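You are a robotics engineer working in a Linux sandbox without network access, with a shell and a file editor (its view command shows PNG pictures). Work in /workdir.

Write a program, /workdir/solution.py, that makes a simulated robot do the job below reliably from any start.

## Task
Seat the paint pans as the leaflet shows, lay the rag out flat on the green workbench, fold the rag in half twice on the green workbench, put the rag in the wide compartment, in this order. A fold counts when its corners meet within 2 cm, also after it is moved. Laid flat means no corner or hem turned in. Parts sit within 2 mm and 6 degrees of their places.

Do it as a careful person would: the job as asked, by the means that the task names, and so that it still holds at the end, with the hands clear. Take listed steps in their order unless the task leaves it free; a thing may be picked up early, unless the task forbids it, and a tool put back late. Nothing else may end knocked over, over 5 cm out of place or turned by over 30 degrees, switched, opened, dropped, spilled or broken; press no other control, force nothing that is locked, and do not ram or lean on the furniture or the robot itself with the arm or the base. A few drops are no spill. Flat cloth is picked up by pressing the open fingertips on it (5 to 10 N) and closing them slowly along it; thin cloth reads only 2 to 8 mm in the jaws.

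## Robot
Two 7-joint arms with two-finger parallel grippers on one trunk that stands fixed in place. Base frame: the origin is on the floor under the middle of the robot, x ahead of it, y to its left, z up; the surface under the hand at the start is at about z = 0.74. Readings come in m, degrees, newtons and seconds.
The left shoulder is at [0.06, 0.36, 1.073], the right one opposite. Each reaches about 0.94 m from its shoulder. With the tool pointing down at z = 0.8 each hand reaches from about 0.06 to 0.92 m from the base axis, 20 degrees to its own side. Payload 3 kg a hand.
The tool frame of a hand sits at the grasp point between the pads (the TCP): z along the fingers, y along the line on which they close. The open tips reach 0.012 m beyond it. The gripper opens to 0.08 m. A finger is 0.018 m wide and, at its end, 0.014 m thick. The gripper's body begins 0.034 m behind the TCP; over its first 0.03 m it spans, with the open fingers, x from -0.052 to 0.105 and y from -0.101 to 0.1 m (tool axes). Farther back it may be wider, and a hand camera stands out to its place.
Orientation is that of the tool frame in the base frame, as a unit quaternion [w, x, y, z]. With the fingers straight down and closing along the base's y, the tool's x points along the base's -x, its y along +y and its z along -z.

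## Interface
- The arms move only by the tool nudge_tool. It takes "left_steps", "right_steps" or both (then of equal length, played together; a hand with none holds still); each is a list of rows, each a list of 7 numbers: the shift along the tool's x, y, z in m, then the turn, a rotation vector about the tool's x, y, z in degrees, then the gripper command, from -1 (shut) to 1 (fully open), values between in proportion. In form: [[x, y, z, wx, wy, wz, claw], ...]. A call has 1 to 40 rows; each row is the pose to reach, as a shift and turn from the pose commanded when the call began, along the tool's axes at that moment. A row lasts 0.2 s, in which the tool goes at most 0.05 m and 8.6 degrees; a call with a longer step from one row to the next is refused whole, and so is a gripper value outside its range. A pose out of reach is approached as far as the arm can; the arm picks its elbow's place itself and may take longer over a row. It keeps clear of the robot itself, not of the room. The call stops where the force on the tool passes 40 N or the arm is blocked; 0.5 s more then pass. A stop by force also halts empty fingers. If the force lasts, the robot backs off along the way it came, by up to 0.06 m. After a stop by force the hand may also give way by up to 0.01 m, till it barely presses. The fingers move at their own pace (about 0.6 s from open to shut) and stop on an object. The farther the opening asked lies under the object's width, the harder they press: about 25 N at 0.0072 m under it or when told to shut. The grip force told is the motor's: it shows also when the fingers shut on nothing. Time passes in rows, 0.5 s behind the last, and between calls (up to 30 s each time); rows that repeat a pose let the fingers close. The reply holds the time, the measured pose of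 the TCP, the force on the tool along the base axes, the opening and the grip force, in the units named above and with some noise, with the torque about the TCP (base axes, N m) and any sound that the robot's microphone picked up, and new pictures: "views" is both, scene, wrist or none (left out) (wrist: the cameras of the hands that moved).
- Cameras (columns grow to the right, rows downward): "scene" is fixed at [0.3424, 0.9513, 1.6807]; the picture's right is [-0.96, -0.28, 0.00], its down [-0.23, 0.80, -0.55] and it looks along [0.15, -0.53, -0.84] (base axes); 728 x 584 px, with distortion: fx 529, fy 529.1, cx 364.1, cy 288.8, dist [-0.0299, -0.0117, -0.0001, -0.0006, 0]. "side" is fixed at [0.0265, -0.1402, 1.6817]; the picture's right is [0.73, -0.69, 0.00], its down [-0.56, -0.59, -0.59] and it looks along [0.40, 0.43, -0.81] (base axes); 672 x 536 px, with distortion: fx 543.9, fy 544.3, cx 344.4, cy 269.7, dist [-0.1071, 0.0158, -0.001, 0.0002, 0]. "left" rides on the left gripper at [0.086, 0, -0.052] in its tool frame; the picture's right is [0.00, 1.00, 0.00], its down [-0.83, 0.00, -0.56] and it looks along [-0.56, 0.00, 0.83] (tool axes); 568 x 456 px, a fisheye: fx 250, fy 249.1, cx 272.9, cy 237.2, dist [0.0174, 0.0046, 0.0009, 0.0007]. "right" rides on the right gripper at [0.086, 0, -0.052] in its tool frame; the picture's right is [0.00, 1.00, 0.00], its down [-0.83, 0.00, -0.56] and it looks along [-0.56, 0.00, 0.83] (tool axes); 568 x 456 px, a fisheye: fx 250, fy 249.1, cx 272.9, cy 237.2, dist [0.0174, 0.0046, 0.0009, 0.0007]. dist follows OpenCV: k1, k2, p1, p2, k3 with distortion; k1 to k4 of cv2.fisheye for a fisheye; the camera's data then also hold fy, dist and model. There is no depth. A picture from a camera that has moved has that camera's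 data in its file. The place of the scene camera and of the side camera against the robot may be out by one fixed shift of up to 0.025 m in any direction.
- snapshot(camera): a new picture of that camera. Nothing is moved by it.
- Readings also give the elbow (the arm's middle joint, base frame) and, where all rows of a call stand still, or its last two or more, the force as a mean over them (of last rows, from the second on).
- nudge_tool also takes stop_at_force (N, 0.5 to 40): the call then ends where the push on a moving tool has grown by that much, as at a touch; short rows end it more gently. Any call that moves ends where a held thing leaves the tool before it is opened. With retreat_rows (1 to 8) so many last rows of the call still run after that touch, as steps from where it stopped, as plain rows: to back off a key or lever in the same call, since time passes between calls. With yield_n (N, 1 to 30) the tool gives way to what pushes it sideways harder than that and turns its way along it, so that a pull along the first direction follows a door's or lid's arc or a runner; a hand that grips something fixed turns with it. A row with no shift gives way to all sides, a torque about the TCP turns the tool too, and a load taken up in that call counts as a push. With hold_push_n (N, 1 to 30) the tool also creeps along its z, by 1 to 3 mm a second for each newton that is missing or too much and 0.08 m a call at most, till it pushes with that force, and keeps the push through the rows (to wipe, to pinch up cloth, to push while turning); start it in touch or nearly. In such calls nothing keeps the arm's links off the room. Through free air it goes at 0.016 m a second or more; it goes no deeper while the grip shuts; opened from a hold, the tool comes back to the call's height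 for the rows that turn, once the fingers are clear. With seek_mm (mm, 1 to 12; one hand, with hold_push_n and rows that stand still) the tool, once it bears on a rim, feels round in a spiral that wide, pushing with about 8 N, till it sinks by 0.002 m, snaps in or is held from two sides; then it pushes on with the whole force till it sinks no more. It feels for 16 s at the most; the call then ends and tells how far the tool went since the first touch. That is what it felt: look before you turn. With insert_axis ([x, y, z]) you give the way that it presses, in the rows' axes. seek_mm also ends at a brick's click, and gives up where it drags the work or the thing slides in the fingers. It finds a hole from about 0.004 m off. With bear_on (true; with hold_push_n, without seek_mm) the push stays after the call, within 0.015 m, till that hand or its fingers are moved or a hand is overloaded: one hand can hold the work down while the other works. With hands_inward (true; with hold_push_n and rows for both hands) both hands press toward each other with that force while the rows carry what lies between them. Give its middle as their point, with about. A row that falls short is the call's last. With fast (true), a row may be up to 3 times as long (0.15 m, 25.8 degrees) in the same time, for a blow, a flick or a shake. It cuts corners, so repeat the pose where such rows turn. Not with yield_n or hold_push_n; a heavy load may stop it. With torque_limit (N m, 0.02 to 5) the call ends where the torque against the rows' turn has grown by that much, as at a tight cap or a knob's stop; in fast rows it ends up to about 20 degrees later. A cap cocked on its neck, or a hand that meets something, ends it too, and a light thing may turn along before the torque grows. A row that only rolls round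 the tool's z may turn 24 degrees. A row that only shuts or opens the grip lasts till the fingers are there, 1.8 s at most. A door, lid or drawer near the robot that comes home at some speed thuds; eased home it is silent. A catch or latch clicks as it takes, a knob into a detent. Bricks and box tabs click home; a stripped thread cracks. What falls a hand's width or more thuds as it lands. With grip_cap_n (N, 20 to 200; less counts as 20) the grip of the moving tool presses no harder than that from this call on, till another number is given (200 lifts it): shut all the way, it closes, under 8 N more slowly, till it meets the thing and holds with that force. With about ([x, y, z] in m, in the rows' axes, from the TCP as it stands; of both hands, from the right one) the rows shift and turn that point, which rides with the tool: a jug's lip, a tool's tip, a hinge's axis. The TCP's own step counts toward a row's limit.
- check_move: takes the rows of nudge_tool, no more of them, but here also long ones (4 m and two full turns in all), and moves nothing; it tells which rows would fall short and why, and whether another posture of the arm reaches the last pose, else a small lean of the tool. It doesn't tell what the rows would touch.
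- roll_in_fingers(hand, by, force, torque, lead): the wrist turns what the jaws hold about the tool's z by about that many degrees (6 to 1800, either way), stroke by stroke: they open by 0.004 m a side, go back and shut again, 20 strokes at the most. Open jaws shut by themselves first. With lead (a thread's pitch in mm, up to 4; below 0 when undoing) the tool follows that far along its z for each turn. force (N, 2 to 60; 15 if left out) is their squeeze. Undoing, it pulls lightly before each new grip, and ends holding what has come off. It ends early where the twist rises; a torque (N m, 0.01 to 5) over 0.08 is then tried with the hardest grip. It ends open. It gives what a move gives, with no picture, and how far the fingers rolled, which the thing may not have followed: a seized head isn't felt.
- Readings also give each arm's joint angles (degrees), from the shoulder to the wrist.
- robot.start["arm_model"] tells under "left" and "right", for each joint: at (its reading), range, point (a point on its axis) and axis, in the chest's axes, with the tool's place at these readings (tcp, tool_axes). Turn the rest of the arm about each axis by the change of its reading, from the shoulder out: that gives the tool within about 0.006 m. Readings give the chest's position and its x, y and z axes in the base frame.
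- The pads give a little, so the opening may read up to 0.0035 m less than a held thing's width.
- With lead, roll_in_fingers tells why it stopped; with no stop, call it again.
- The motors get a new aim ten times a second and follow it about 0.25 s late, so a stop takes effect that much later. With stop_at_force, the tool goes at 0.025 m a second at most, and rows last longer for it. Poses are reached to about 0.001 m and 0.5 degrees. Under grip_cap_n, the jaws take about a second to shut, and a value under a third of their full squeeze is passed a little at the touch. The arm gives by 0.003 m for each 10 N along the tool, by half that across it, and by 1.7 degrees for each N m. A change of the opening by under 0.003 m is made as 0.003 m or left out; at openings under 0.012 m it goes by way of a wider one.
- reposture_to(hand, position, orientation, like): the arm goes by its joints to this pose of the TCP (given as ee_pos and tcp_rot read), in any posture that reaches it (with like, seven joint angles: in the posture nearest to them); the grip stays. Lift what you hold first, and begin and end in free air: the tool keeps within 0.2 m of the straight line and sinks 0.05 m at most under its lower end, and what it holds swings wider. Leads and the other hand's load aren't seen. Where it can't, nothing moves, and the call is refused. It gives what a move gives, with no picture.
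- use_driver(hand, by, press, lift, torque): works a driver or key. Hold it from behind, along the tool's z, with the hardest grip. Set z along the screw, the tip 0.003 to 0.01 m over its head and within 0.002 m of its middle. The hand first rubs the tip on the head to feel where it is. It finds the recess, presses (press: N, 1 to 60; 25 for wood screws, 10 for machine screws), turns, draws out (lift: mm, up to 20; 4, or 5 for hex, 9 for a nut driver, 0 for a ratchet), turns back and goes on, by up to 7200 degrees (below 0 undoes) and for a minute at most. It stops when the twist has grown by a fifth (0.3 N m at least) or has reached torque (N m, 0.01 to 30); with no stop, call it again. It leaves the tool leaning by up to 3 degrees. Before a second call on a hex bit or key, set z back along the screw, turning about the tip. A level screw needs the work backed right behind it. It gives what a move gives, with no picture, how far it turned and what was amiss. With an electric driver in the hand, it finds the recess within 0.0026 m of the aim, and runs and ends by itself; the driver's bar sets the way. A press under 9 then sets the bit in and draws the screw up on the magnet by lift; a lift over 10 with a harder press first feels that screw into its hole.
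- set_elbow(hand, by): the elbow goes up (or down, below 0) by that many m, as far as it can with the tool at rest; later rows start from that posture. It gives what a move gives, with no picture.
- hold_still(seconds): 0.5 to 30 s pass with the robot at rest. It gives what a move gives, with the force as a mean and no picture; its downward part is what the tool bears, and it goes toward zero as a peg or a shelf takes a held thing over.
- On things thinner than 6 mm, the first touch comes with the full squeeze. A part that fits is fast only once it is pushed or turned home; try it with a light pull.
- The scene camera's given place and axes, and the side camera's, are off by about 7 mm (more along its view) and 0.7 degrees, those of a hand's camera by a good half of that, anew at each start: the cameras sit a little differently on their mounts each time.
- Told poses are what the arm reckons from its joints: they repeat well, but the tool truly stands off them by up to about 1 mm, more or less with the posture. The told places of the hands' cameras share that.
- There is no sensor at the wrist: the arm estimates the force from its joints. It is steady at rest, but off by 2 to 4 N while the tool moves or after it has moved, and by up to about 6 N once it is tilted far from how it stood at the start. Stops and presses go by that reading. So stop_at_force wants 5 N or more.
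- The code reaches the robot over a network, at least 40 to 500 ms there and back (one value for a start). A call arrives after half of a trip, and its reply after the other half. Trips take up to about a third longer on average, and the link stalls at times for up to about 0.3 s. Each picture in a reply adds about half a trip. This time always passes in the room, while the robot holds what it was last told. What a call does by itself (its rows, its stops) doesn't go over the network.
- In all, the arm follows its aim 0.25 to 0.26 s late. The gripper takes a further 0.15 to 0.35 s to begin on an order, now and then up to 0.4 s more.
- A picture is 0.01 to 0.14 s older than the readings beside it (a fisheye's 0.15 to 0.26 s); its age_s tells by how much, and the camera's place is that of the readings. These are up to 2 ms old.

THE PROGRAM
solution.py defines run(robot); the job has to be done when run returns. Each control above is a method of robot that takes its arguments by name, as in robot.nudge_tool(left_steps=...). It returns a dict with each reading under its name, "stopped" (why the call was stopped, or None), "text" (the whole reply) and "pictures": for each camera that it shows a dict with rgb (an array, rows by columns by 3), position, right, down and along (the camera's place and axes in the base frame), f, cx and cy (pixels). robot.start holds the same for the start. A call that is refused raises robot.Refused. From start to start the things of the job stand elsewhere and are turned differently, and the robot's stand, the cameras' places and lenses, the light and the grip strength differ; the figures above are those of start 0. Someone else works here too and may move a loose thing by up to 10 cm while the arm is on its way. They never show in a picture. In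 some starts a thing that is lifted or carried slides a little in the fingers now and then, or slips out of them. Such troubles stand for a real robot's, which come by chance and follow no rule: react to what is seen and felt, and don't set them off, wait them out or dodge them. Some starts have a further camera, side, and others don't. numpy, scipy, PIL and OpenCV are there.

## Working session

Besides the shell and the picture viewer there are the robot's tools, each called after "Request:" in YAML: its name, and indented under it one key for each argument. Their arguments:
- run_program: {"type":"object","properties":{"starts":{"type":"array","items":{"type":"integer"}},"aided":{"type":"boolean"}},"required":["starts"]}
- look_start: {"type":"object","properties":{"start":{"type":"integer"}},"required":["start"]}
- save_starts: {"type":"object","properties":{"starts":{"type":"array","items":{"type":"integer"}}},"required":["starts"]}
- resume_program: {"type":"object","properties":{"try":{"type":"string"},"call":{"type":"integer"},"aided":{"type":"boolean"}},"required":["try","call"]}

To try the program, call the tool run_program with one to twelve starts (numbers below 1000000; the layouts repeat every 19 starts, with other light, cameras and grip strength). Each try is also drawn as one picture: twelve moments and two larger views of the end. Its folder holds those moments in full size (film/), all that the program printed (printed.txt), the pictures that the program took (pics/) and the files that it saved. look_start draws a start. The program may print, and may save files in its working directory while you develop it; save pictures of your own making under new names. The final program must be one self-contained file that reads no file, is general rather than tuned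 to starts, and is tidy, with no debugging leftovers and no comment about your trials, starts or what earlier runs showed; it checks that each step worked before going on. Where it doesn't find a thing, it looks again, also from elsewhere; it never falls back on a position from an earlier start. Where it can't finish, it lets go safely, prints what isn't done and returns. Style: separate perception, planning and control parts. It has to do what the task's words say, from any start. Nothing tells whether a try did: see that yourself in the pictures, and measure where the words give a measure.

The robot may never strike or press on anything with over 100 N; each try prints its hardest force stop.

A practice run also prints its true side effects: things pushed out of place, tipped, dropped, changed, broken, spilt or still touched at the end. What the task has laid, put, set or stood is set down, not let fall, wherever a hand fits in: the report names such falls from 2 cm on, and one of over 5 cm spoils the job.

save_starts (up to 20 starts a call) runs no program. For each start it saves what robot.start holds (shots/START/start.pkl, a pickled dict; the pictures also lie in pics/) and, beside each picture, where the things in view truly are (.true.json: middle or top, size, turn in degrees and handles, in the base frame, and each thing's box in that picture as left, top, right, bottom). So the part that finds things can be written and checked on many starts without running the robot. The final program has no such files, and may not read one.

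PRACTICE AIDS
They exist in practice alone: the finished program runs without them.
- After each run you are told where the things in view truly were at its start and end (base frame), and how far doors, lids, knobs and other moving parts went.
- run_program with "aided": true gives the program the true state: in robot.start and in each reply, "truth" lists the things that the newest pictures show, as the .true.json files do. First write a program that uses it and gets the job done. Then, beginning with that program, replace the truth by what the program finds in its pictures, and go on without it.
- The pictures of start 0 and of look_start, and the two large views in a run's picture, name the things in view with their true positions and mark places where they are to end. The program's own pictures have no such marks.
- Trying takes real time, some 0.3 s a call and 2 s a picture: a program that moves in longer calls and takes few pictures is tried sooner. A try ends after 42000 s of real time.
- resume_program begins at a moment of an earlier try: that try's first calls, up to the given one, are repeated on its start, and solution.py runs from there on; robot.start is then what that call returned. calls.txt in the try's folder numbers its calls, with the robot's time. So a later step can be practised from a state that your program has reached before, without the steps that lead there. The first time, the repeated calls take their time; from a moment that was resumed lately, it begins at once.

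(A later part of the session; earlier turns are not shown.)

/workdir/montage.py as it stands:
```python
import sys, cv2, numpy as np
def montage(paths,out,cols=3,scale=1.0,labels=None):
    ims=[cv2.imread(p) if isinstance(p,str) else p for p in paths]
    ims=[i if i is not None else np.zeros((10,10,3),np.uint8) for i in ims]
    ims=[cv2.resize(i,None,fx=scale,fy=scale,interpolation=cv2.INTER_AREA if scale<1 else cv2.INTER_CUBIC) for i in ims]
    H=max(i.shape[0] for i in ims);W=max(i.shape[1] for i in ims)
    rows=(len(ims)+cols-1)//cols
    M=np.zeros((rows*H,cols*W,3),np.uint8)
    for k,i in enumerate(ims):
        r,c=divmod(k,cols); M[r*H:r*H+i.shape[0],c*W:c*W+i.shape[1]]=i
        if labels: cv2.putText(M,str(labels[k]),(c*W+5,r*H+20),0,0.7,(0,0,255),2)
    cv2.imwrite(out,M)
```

View /workdir/v/scene0.png

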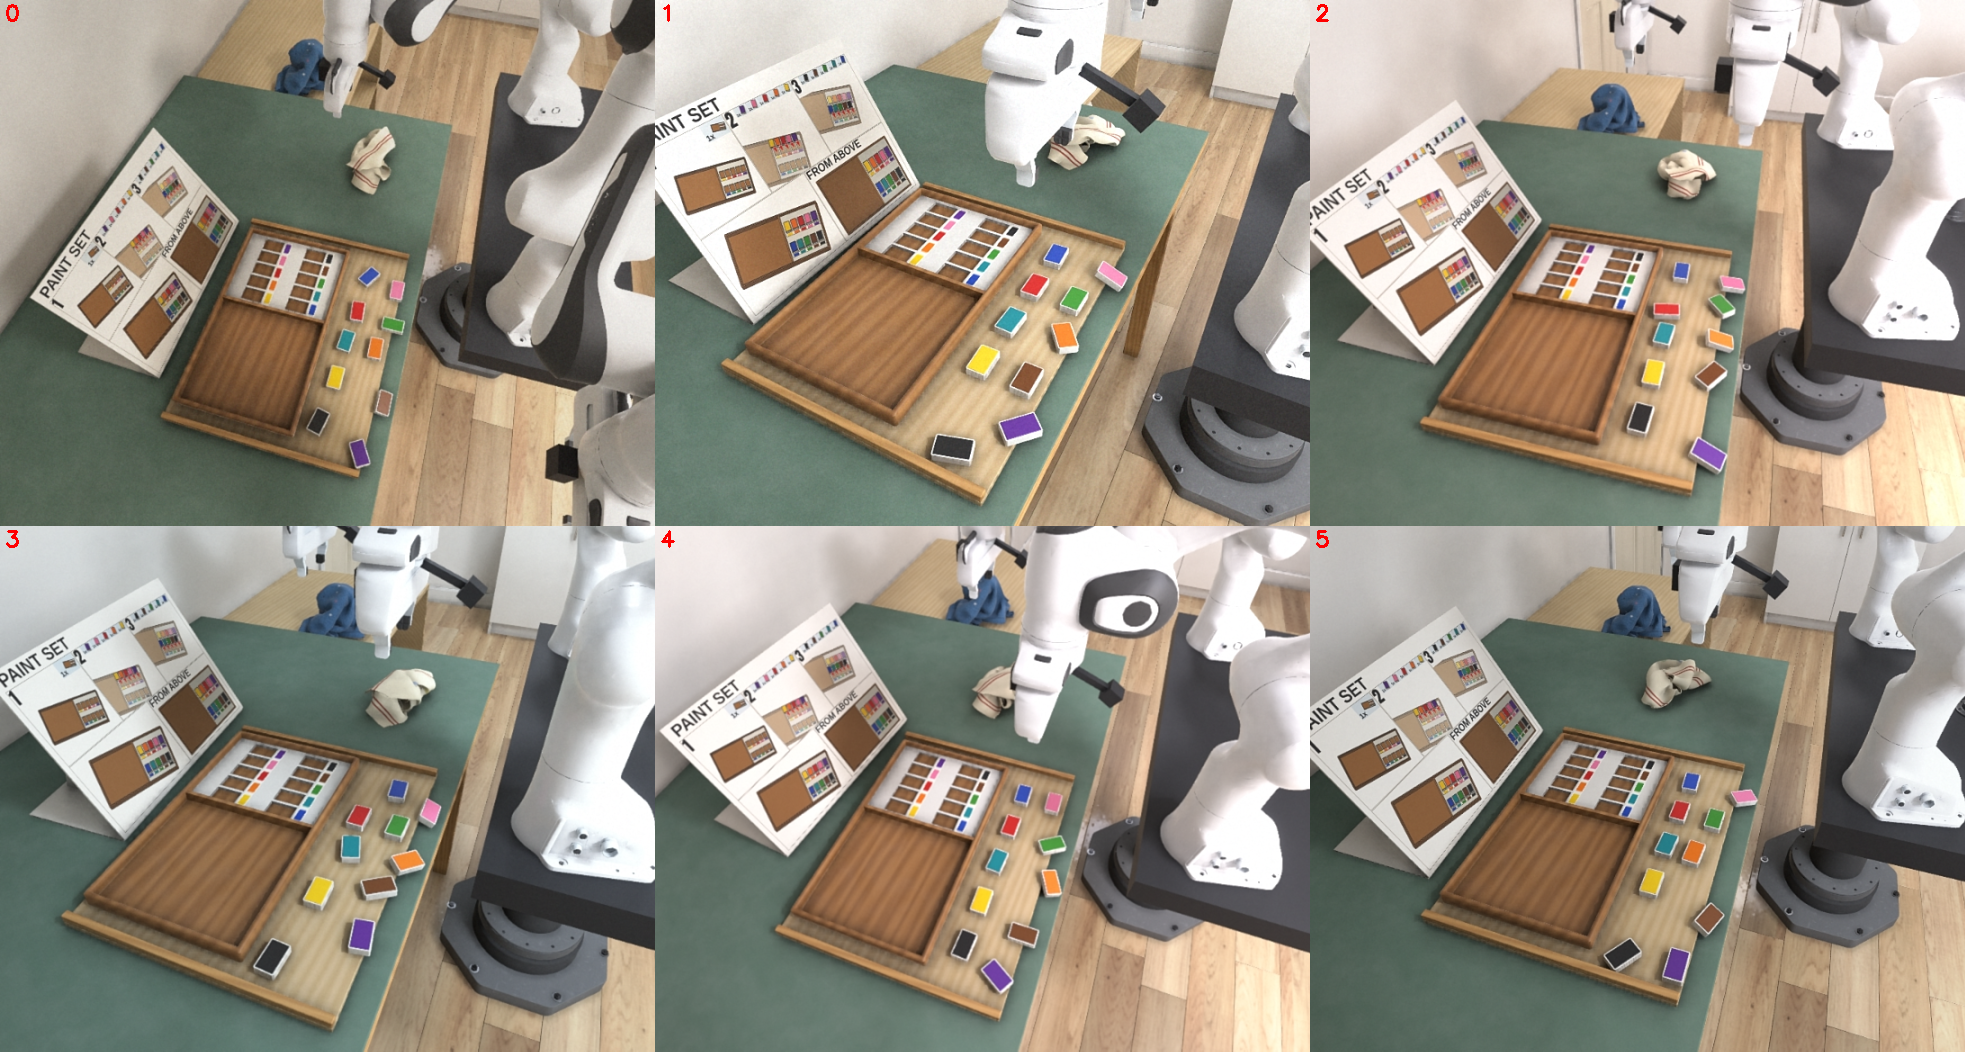

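View /workdir/v/scene6.png

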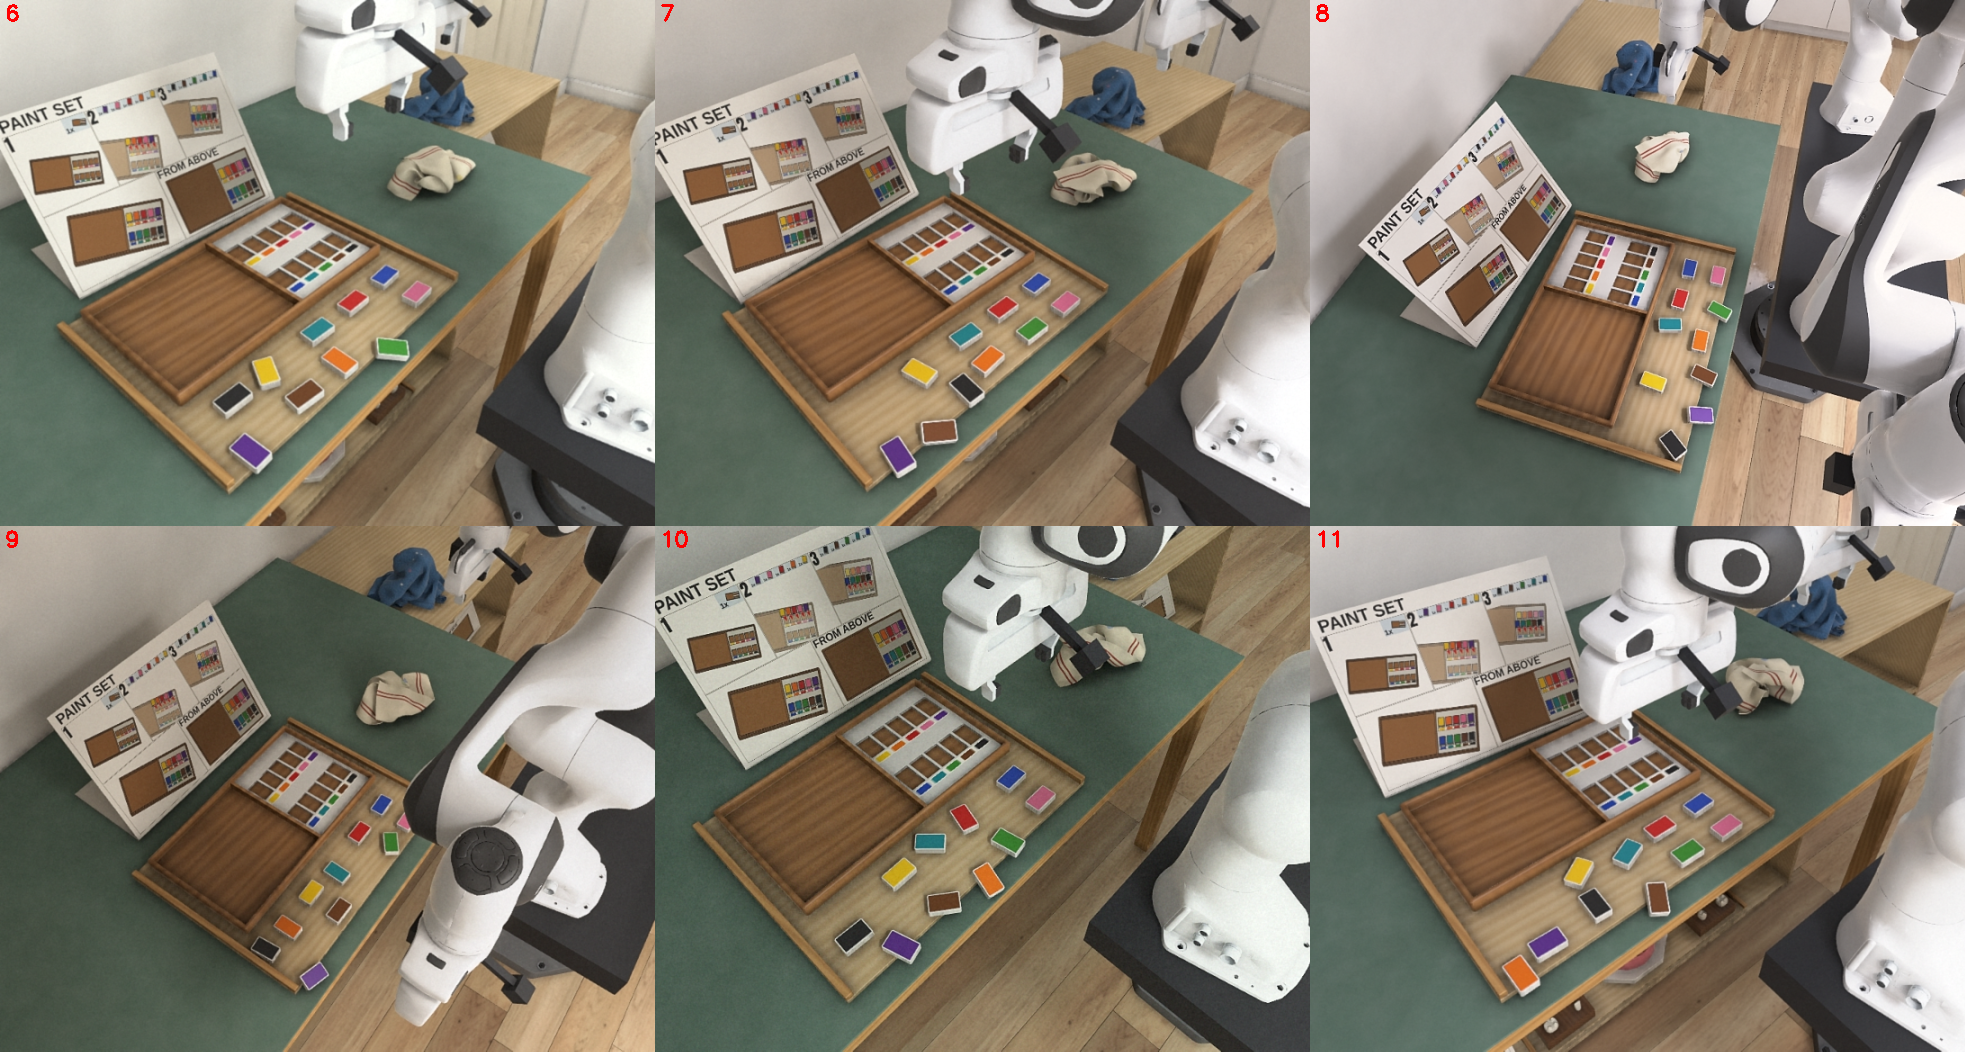

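View /workdir/v/scene12.png

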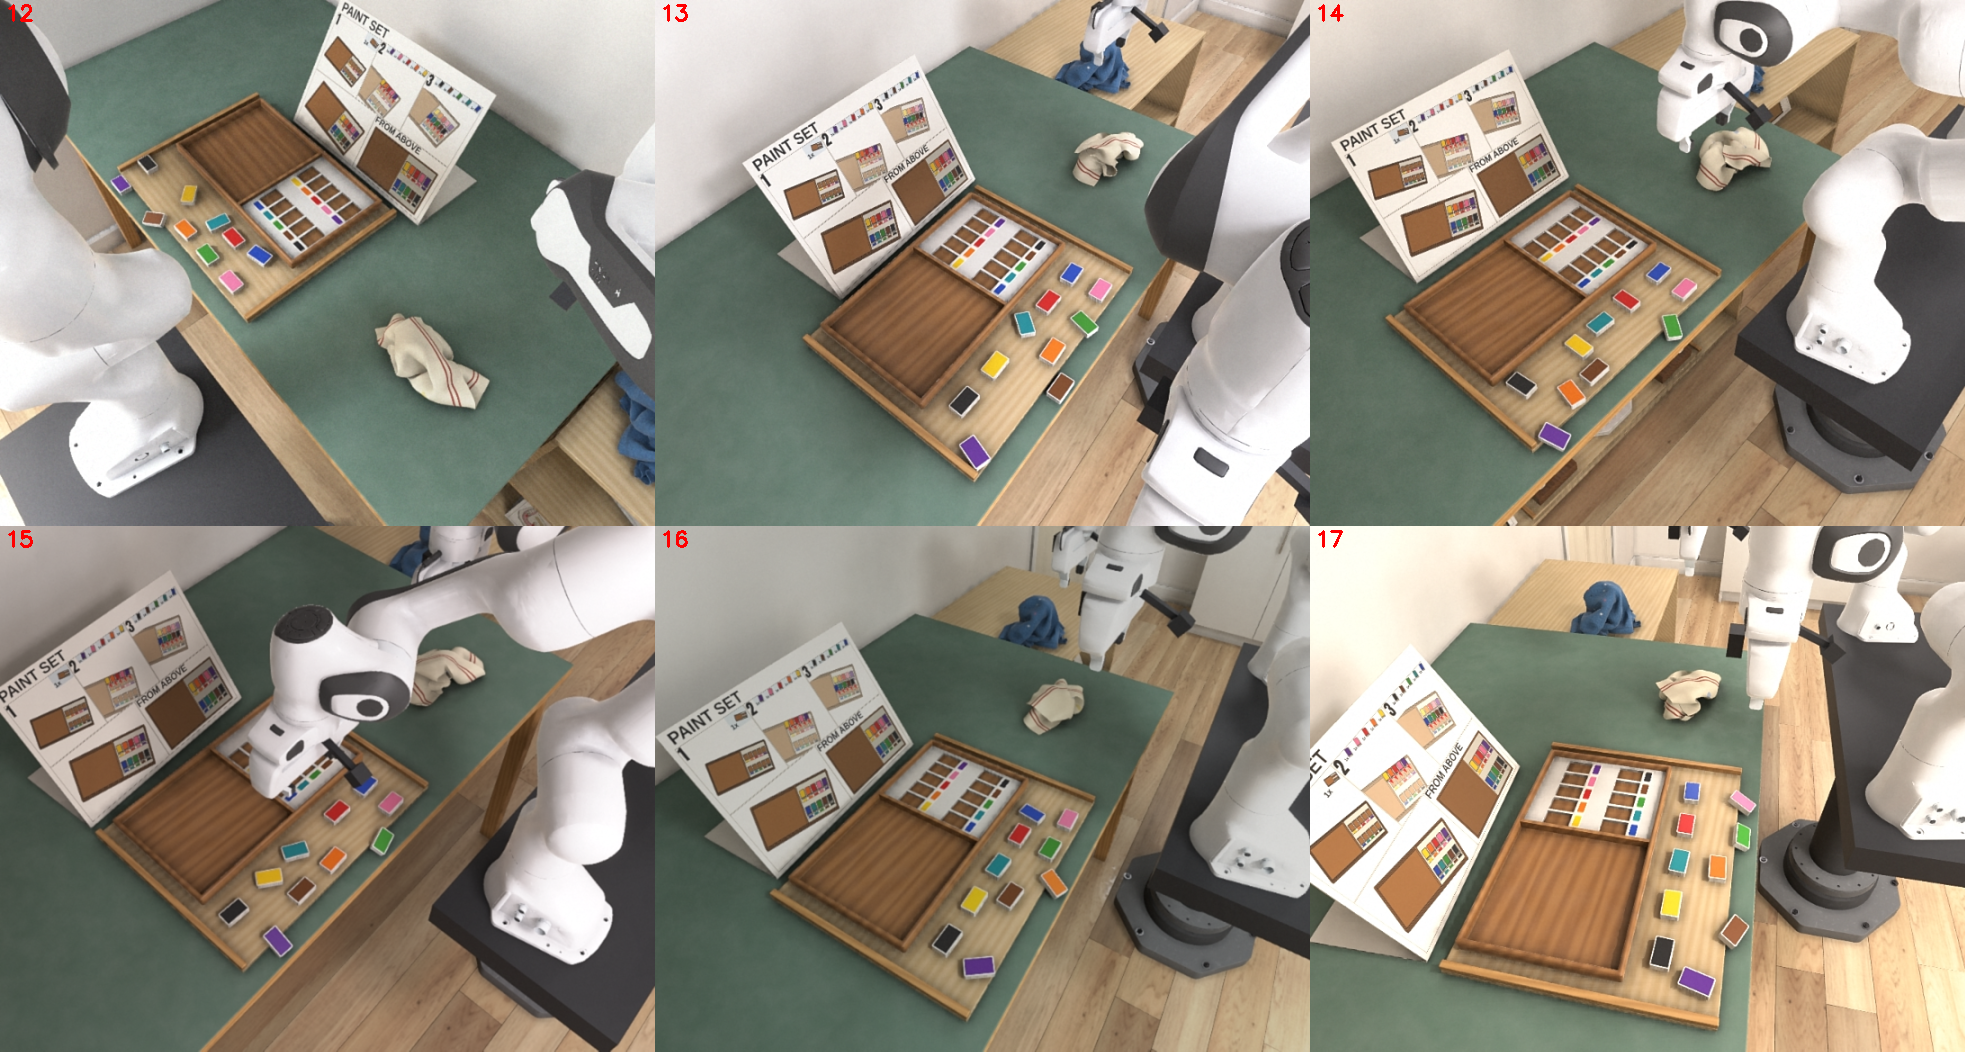

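```bash
mkdir -p /workdir/dev && cd /workdir && cat > dev/base0.py <<'E'
import numpy as np, cv2, pickle, time
from scipy.spatial.transform import Rotation as Rot

def quat_R(q): return Rot.from_quat([q[1],q[2],q[3],q[0]]).as_matrix()
def down(yaw=0.0, pitch=0.0, roll=0.0):
    """fingers down; yaw about base z; pitch about tool y; roll about tool x"""
    return Rot.from_euler('z',yaw,degrees=True).as_matrix()@np.diag([-1.,1,-1])@Rot.from_euler('YX',[pitch,roll],degrees=True).as_matrix()

class Bot:
    def __init__(s,robot):
        s.r=robot; s.last=robot.start; s.grip={h:2*robot.start[h+'_gripper_width']/0.08-1 for h in('left','right')}
        s.grip={h:float(np.clip(v,-1,1)) for h,v in s.grip.items()}
        s.n=0
    def pose(s,h): return np.array(s.last[h+'_ee_pos']),quat_R(s.last[h+'_tcp_rot'])
    def rows(s,h,way,step=0.04,turn=7.5):
        p0,R0=s.pose(h); p,R,g=p0,R0,s.grip[h]; out=[]
        for w in way:
            p1=p if w[0] is None else np.array(w[0],float); R1=R if len(w)<2 or w[1] is None else w[1]
            g1=g if len(w)<3 or w[2] is None else w[2]
            rv=Rot.from_matrix(R.T@R1).as_rotvec()
            n=max(1,int(np.ceil(np.linalg.norm(p1-p)/step)),int(np.ceil(np.degrees(np.linalg.norm(rv))/turn)))
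            if len(w)>3: n=max(n,w[3])
            for k in range(1,n+1):
                t=k/n
                Rk=R@Rot.from_rotvec(rv*t).as_matrix()
                out.append((p+(p1-p)*t,Rk,g+(g1-g)*t))
            p,R,g=p1,R1,g1
        return out
    def enc(s,h,rows):
        p0,R0=s.pose(h)
        return [[*map(float,R0.T@(p-p0)),*map(float,Rot.from_matrix(R0.T@R).as_rotvec(degrees=True)),float(np.clip(g,-1,1))] for p,R,g in rows]
    def go(s,step=0.04,turn=7.5,views=None,opt={},**ways):
        rows={h:s.rows(h,w,step,turn) for h,w in ways.items()}
        n=max(len(r) for r in rows.values())
        for h in rows: rows[h]+= [rows[h][-1]]*(n-len(rows[h]))
        for a in range(0,n,20):
            kw={h+'_steps':s.enc(h,r[a:a+20]) for h,r in rows.items()}
            if views and a+20>=n: kw['views']=views
            s.last=s.r.nudge_tool(**kw,**opt)
            for h,r in rows.items(): s.grip[h]=r[a:a+20][-1][2]
            if s.last['stopped']: print('STOP',s.last['stopped']); break
        return s.last
    def snap(s,cam,name=None):
        rep=s.r.snapshot(camera=cam)
        pic=rep['pictures'][cam]
        d=dict(pic=pic,last={k:v for k,v in s.last.items() if k!='pictures'},rep={k:v for k,v in rep.items() if k!='pictures'},cam=cam)
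        s.n+=1
        pickle.dump(d,open(f'{name or "s%03d"%s.n}.pkl','wb'))
        return rep
E
cat > dev/e1.py <<'E'
def run(robot):
    b=Bot(robot)
    t0=time.time()
    print(robot.start.get('truth'))
    b.go(left=[([0.2,0.7,1.05],down()),([0.40,0.55,1.0],down())]); print(b.last['text'],time.time()-t0)
    rep=b.snap('left'); print(rep.keys(), rep['text'])
    b.go(left=[([0.40,0.55,0.95],down(0,-20))]); b.snap('left')
    b.go(left=[([0.40,0.47,0.88],down(0,0))]); b.snap('left')
    b.go(left=[([0.57,0.44,0.88],down(0,0))]); b.snap('left')
    b.go(left=[([0.58,0.44,0.81],down(0,0))]); b.snap('left')
    b.go(left=[([0.55,0.44,0.81],down(90,0))]); b.snap('left')
    b.go(left=[([0.58,0.44,0.83],down(0,20))]); b.snap('left')
    b.go(left=[([0.60,0.55,0.92],down(0,-25))]); b.snap('left')
    b.go(left=[([0.50,0.55,0.92],down(0,0)),([0.40,0.63,0.80],down(0,0))]); b.snap('left')
    b.go(left=[([0.40,0.63,0.95],down(0,0))],right=[([0.5,0.02,0.92],down())]); b.snap('right')
    print(b.last['text'],time.time()-t0)
E
cat dev/base0.py dev/e1.py > solution.py
```

```text
(no output)
```

Request:
run_program:
  starts: [1]
  aided: true

```text
start 1: the program ran to its end; ended at 25 s after 20 calls; force stops 0; side effects: none; picture: runs/002_start1/film.png
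truly, at the start (base frame, m): yellow paint pan middle [0.408, 0.63, 0.756], turned 1.0 degrees; orange paint pan middle [0.33, 0.54, 0.756], turned 36.0 degrees; red paint pan middle [0.408, 0.466, 0.756], turned 0.0 degrees; pink paint pan middle [0.315, 0.387, 0.755], turned 90.0 degrees; purple paint pan middle [0.321, 0.699, 0.756], turned -43.0 degrees; blue paint pan middle [0.408, 0.384, 0.756], turned 3.0 degrees; teal paint pan middle [0.408, 0.548, 0.756], turned -3.0 degrees; green paint pan middle [0.345, 0.466, 0.756], turned -1.0 degrees; brown paint pan middle [0.345, 0.63, 0.756], turned 0.0 degrees; black paint pan middle [0.377, 0.76, 0.756], turned 108.0 degrees; rag middle [0.515, 0.011, 0.767], its own corners [[0.563, 0.024, 0.741], [0.497, 0.104, 0.741], [0.566, 0.063, 0.797], [0.497, -0.11, 0.741]], 21% lying open; green workbench top [0.707, 0.518, 0.74], turned 90.0 degrees; wide compartment top [0.577, 0.641, 0.755], turned 90.0 degrees; paint board middle [0.515, 0.548, 0.75], turned -90.0 degrees; sketch box middle [0.577, 0.548, 0.761], turned -90.0 degrees
truly, at the end (base frame, m): yellow paint pan middle [0.408, 0.63, 0.756], turned 1.0 degrees; orange paint pan middle [0.33, 0.54, 0.756], turned 36.0 degrees; red paint pan middle [0.408, 0.466, 0.756], turned 0.0 degrees; pink paint pan middle [0.315, 0.387, 0.755], turned 90.0 degrees; purple paint pan middle [0.321, 0.699, 0.756], turned -43.0 degrees; blue paint pan middle [0.408, 0.384, 0.756], turned 3.0 degrees; teal paint pan middle [0.408, 0.548, 0.756], turned -3.0 degrees; green paint pan middle [0.345, 0.466, 0.756], turned -1.0 degrees; brown paint pan middle [0.345, 0.63, 0.756], turned 0.0 degrees; black paint pan middle [0.377, 0.76, 0.756], turned 108.0 degrees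; rag middle [0.515, 0.011, 0.767], its own corners [[0.563, 0.024, 0.741], [0.497, 0.104, 0.741], [0.566, 0.063, 0.797], [0.497, -0.11, 0.741]], 21% lying open; green workbench top [0.707, 0.518, 0.74], turned 90.0 degrees; wide compartment top [0.577, 0.641, 0.755], turned 90.0 degrees; paint board middle [0.515, 0.548, 0.75], turned -90.0 degrees; sketch box middle [0.577, 0.548, 0.761], turned -90.0 degrees
 'rag', 'centre': [0.515, 0.011, 0.767], 'corners': [[0.438, -0.073, 0.751], [0.512, -0.104, 0.741], [0.566, 0.063, 0.797], [0.497, 0.104, 0.741]], 'top_z': 0.803, 'own_corners': [[0.563, 0.024, 0.741], [0.497, 0.104, 0.741], [0.566, 0.063, 0.797], [0.497, -0.11, 0.741]], 'lies_open': 0.21}, {'name': 'green workbench', 'top': [0.707, 0.518, 0.74], 'size': [1.425, 0.845], 'yaw': 90.0}, {'name': 'wide compartment', 'top': [0.577, 0.641, 0.755], 'size': [0.224, 0.226], 'yaw': 90.0}, {'name': 'paint board', 'centre': [0.515, 0.548, 0.75], 'size': [0.5, 0.39, 0.021], 'yaw': -90.0, 'tilt': 0, 'foot_top_z': [0.74, 0.761]}, {'name': 'sketch box', 'centre': [0.577, 0.548, 0.761], 'size': [0.43, 0.245, 0.024], 'yaw': -90.0, 'tilt': 0, 'foot_top_z': [0.749, 0.773]}]
clock: 3.2
left_ee_pos: [0.3997, 0.5494, 0.9999]
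left_tcp_rot: [-0.002, -0.001, 1.0, 0.001]
left_ft_force: [-0.4, 0.3, 0.3]
left_ft_torque: [-0.01, -0.18, -0.13]
left_gripper_width: 0.08
left_grip_force: 0.2
left_joint angles: [-29.9, -22.1, 0.8, 153.1, 0.1, 49.1, -29.1]
left_elbow: [0.0238, 0.3379, 1.3968]
right_ee_pos: [0.4055, 0.0642, 1.0608]
right_tcp_rot: [0.0, 0.0, 1.0, 0.001]
right_ft_force: [0.4, 0.1, 0.3]
right_ft_torque: [0.02, 0.0, -0.07]
right_gripper_width: 0.08
right_grip_force: 0.1
right_joint angles: [45.9, 0.5, 4.9, 119.5, 0.0, 59.9, 50.8]
right_elbow: [0.1139, -0.2942, 1.3879]
left joints allow a turn about the tool's z of: [220.0, -180.0]
chest position: [-0.0002, -0.0001, 1.073]
chest axes: [[1.0, -0.0001, 0.0001], [0.0001, 1.0, 0.0001], [-0.0001, -0.0001, 1.0]] 1.5267243385314941
dict_keys(['stopped', 'text', 'taken', 'truth', 'pictures']) taken
clock: 24.7
left_ee_pos: [0.399, 0.6303, 0.9495]
left_tcp_rot: [-0.001, -0.002, 1.0, 0.003]
left_ft_force: [0.1, 0.7, -0.7]
left_ft_torque: [-0.04, -0.08, -0.04]
left_gripper_width: 0.08
left_grip_force: 0.0
left_joint angles: [-43.6, -8.5, 5.2, 148.5, 0.7, 39.8, -38.7]
left_elbow: [0.09, 0.3788, 1.398]
right_ee_pos: [0.4999, 0.0195, 0.9199]
right_tcp_rot: [0.0, 0.0, 1.0, 0.001]
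right_ft_force: [-0.4, 1.3, -0.1]
right_ft_torque: [-0.33, -0.08, -0.03]
right_gripper_width: 0.08
right_grip_force: 0.1
right_joint angles: [39.6, 16.9, 1.2, 120.2, -0.5, 42.9, 41.1]
right_elbow: [0.1901, -0.2501, 1.3509]
left joints allow a turn about the tool's z of: [170.0, -160.0]
right joints allow a turn about the tool's z of: [80.0, -280.0]
chest position: [-0.0001, -0.0, 1.073]
chest axes: [[1.0, 0.0, 0.0], [0.0, 1.0, 0.0], [0.0, 0.0, 1.0]] 18.456421613693237
```

```bash
cd /workdir; ls -R runs/002_start1 | head -70; cat runs/002_start1/calls.txt | head -30; python3 -c "
from montage import *
import glob
f=sorted(glob.glob('runs/002_start1/pics/*.png')); f=[x for x in f if '000_' not in x]
montage(f[:6],'v/a.png',3,1.15,[x[-14:] for x in f]);montage(f[6:],'v/b.png',2,1.4,[x[-14:] for x in f[6:]])"
```

```text
runs/002_start1:
calls.txt
film
film.png
pics
printed.txt
s001.pkl
s002.pkl
s003.pkl
s004.pkl
s005.pkl
s006.pkl
s007.pkl
s008.pkl
s009.pkl
s010.pkl
solution.py

runs/002_start1/film:
00_0s.png
01_0s.png
02_7s.png
03_7s.png
04_13s.png
05_13s.png
06_19s.png
07_19s.png
08_25s.png
09_25s.png
10_25s.png
11_25s.png

runs/002_start1/pics:
000_left.json
000_left.png
000_right.json
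000_right.png
000_scene.json
000_scene.png
000_side.json
000_side.png
002_left.json
002_left.png
004_left.json
004_left.png
007_left.json
007_left.png
009_left.json
009_left.png
011_left.json
011_left.png
014_left.json
014_left.png
016_left.json
016_left.png
019_left.json
019_left.png
021_left.json
021_left.png
024_right.json
024_right.png
1 3.2 s nudge_tool
2 3.4 s snapshot
3 4.7 s nudge_tool
4 4.8 s snapshot
5 6.8 s nudge_tool
6 6.9 s snapshot
7 8.6 s nudge_tool
8 8.7 s snapshot
9 9.8 s nudge_tool
10 9.9 s snapshot
11 13.2 s nudge_tool
12 13.3 s snapshot
13 16.6 s nudge_tool
14 16.7 s snapshot
15 18.8 s nudge_tool
16 18.9 s snapshot
17 22.1 s nudge_tool
18 22.2 s snapshot
19 24.7 s nudge_tool
20 24.8 s snapshot
```

View /workdir/v/a.png

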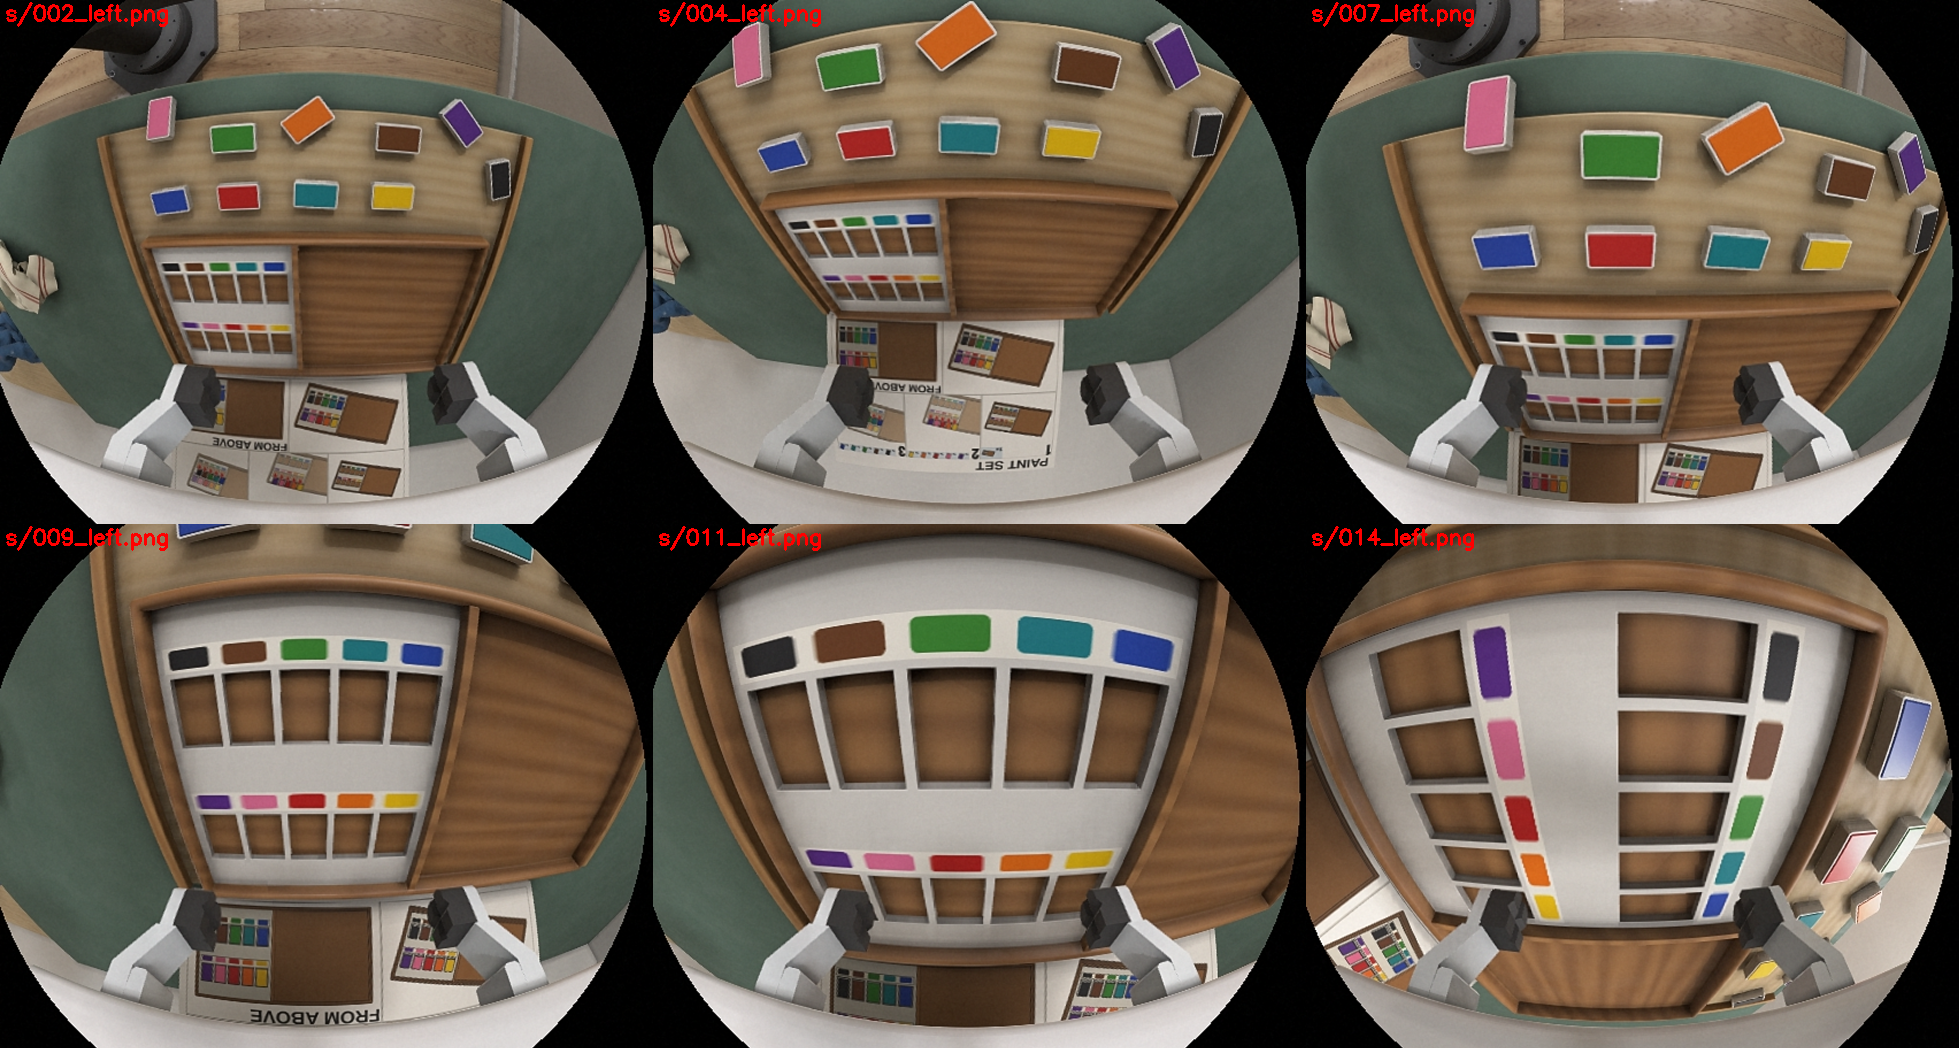

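View /workdir/v/b.png

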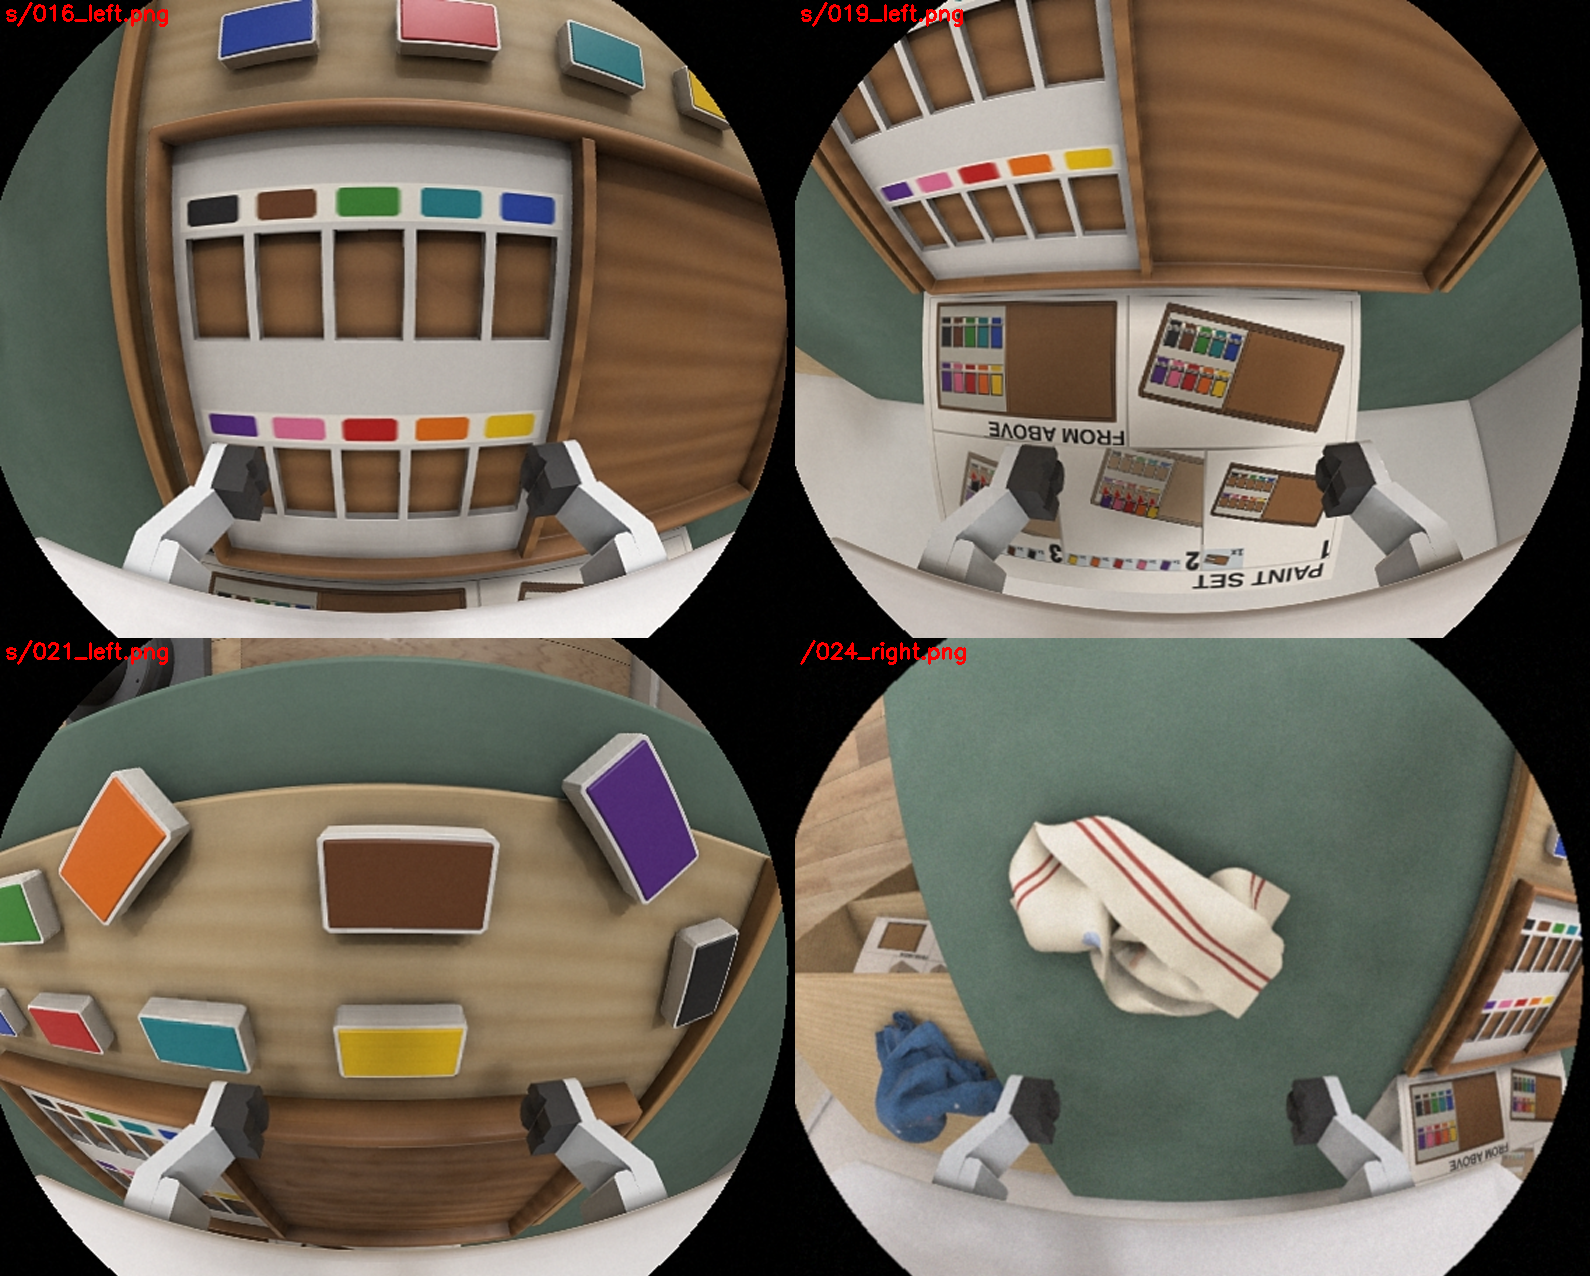

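```bash
cd /workdir && cat >> dev/base0.py <<'E'
    def rag(s):
        for t in s.last.get('truth',[]):
            if t['name']=='rag': return t
    def look(s,cam):
        rep=s.snap(cam)
        for t in rep.get('truth',[]):
            if t['name']=='rag': print(s.n,cam,'rag',t['own_corners'],t['lies_open'],t['top_z']); s.tr=t
        return rep
    def st(s,h,tag=''):
        l=s.last; print(tag,h,l['clock'],l[h+'_ee_pos'],l[h+'_ft_force'],'w',l[h+'_gripper_width'],l[h+'_grip_force'],l['stopped'],'real %.0f'%(time.time()-T0))
    def pinch(s,h,xy,yaw,width=0.04,z=0.74,push=7,R=None):
        g=2*width/0.08-1
        R=down(yaw) if R is None else R
        s.go(**{h:[([xy[0],xy[1],z+0.10],R,g),([xy[0],xy[1],z+0.02],R,g)]}); s.st(h,'above')
        s.last=s.r.nudge_tool(**{h+'_steps':[[0,0,0,0,0,0,g]]*8},hold_push_n=push); s.st(h,'press')
        rows=[[0,0,0,0,0,0,float(x)] for x in np.linspace(g,-1,9)[1:]]+[[0,0,0,0,0,0,-1]]*2
        s.last=s.r.nudge_tool(**{h+'_steps':rows},hold_push_n=push); s.st(h,'shut'); s.grip[h]=-1
T0=time.time()
E
cat > dev/e2.py <<'E'
def run(robot):
    b=Bot(robot)
    b.go(left=[([0.40,0.5,1.0],down())],right=[([0.5,0.02,0.92],down())]); b.look('right')
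    c=np.array(b.tr['own_corners'])
    b.pinch('right',c[1,:2]+[0,-0.012],90,0.04); b.look('right')
    p,R=b.pose('right')
    b.go(right=[(p+[0,0,0.05],)],step=0.02); b.st('right','lift'); b.look('right')
    b.go(right=[([0.5,0.05,1.0],)],step=0.03); b.st('right','lift'); b.look('scene')
    b.go(right=[([0.5,0.05,1.22],)],left=[([0.45,0.42,1.05],down(-90,-50))],step=0.03); b.st('right','lift'); b.look('scene'); b.look('left'); b.look('right');b.look('side')
    b.last=robot.hold_still(seconds=2); b.look('left'); b.st('right')
E
cat dev/base0.py dev/e2.py > solution.py
cat > show.py <<'E'
import sys,glob
from montage import *
d=sys.argv[1]; d=glob.glob(f'runs/{int(d):03d}_*')[0]
a=int(sys.argv[2]) if len(sys.argv)>2 else 0; b=int(sys.argv[3]) if len(sys.argv)>3 else 999
cols=int(sys.argv[4]) if len(sys.argv)>4 else 4; sc=float(sys.argv[5]) if len(sys.argv)>5 else 0.7
f=sorted(glob.glob(d+'/pics/*.png')); f=[x for x in f if '000_' not in x]
print(len(f)); f=f[a:b]
montage(f,'v/a.png',cols,sc,[x.split('/')[-1][:-4] for x in f])
E
```

```text
(no output)
```

Request:
run_program:
  starts: [1]
  aided: true

```text
start 1: the program ran to its end; ended at 27 s after 17 calls; force stops 0; side effects: none; picture: runs/003_start1/film.png
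truly, at the start (base frame, m): yellow paint pan middle [0.408, 0.63, 0.756], turned 1.0 degrees; orange paint pan middle [0.33, 0.54, 0.756], turned 36.0 degrees; red paint pan middle [0.408, 0.466, 0.756], turned 0.0 degrees; pink paint pan middle [0.315, 0.387, 0.755], turned 90.0 degrees; purple paint pan middle [0.321, 0.699, 0.756], turned -43.0 degrees; blue paint pan middle [0.408, 0.384, 0.756], turned 3.0 degrees; teal paint pan middle [0.408, 0.548, 0.756], turned -3.0 degrees; green paint pan middle [0.345, 0.466, 0.756], turned -1.0 degrees; brown paint pan middle [0.345, 0.63, 0.756], turned 0.0 degrees; black paint pan middle [0.377, 0.76, 0.756], turned 108.0 degrees; rag middle [0.515, 0.011, 0.767], its own corners [[0.563, 0.024, 0.741], [0.497, 0.104, 0.741], [0.566, 0.063, 0.797], [0.497, -0.11, 0.741]], 21% lying open; green workbench top [0.707, 0.518, 0.74], turned 90.0 degrees; wide compartment top [0.577, 0.641, 0.755], turned 90.0 degrees; paint board middle [0.515, 0.548, 0.75], turned -90.0 degrees; sketch box middle [0.577, 0.548, 0.761], turned -90.0 degrees
truly, at the end (base frame, m): yellow paint pan middle [0.408, 0.63, 0.756], turned 1.0 degrees; orange paint pan middle [0.33, 0.54, 0.756], turned 36.0 degrees; red paint pan middle [0.408, 0.466, 0.756], turned 0.0 degrees; pink paint pan middle [0.315, 0.387, 0.755], turned 90.0 degrees; purple paint pan middle [0.321, 0.699, 0.756], turned -43.0 degrees; blue paint pan middle [0.408, 0.384, 0.756], turned 3.0 degrees; teal paint pan middle [0.408, 0.548, 0.756], turned -3.0 degrees; green paint pan middle [0.345, 0.466, 0.756], turned -1.0 degrees; brown paint pan middle [0.345, 0.63, 0.756], turned 0.0 degrees; black paint pan middle [0.377, 0.76, 0.756], turned 108.0 degrees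; rag middle [0.512, 0.013, 0.764], its own corners [[0.563, 0.024, 0.741], [0.489, 0.09, 0.757], [0.552, 0.077, 0.789], [0.497, -0.109, 0.741]], 21% lying open; green workbench top [0.707, 0.518, 0.74], turned 90.0 degrees; wide compartment top [0.577, 0.641, 0.755], turned 90.0 degrees; paint board middle [0.515, 0.548, 0.75], turned -90.0 degrees; sketch box middle [0.577, 0.548, 0.761], turned -90.0 degrees; paint leaflet middle [0.828, 0.502, 0.873], turned -92.0 degrees
1 right rag [[0.563, 0.024, 0.741], [0.497, 0.104, 0.741], [0.566, 0.063, 0.797], [0.497, -0.11, 0.741]] 0.21 0.803
above right 5.7 [0.4966, 0.0923, 0.7594] [-0.6, -1.0, -1.6] w 0.0399 0.0 None real 5
press right 8.0 [0.4974, 0.0926, 0.7538] [-1.8, -2.5, 7.1] w 0.0399 0.1 None real 9
shut right 15.6 [0.4975, 0.0931, 0.7541] [0.3, -1.4, 7.1] w 0.0046 5.4 None real 25
2 right rag [[0.563, 0.024, 0.741], [0.498, 0.083, 0.753], [0.552, 0.077, 0.788], [0.497, -0.109, 0.741]] 0.21 0.8
STOP stopped in row 3 (right hand): the held thing left the tool; the commanded pose is now the measured one
lift right 16.9 [0.4967, 0.0921, 0.8009] [-0.2, -0.7, -1.0] w 0.0 28.3 stopped in row 3 (right hand): the held thing left the tool; the commanded pose is now the measured one real 28
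3 right rag [[0.563, 0.024, 0.741], [0.489, 0.09, 0.757], [0.552, 0.077, 0.789], [0.497, -0.109, 0.741]] 0.21 0.801
lift right 19.3 [0.4997, 0.0495, 1.0009] [0.3, -1.3, -0.6] w 0.0 28.3 None real 30
4 scene rag [[0.563, 0.024, 0.741], [0.489, 0.09, 0.757], [0.552, 0.077, 0.789], [0.497, -0.109, 0.741]] 0.21 0.801
lift right 23.1 [0.5003, 0.0498, 1.219] [0.1, -0.2, -0.6] w 0.0 27.5 None real 33
5 scene rag [[0.563, 0.024, 0.741], [0.489, 0.09, 0.757], [0.552, 0.077, 0.789], [0.497, -0.109, 0.741]] 0.21 0.801
6 left rag [[0.563, 0.024, 0.741], [0.489, 0.09, 0.757], [0.552, 0.077, 0.789], [0.497, -0.109, 0.741]] 0.21 0.801
7 right rag [[0.563, 0.024, 0.741], [0.489, 0.09, 0.757], [0.552, 0.077, 0.789], [0.497, -0.109, 0.741]] 0.21 0.801
8 side rag [[0.563, 0.024, 0.741], [0.489, 0.09, 0.757], [0.552, 0.077, 0.789], [0.497, -0.109, 0.741]] 0.21 0.801
9 left rag [[0.563, 0.024, 0.741], [0.489, 0.09, 0.757], [0.552, 0.077, 0.789], [0.497, -0.109, 0.741]] 0.21 0.801
 right 26.4 [0.5001, 0.0499, 1.2189] [0.0, -0.1, -0.8] w 0.0 28.3 None real 37
```

```bash
cd /workdir; python3 show.py 3 0 6 3 1.0
```

```text
9
```

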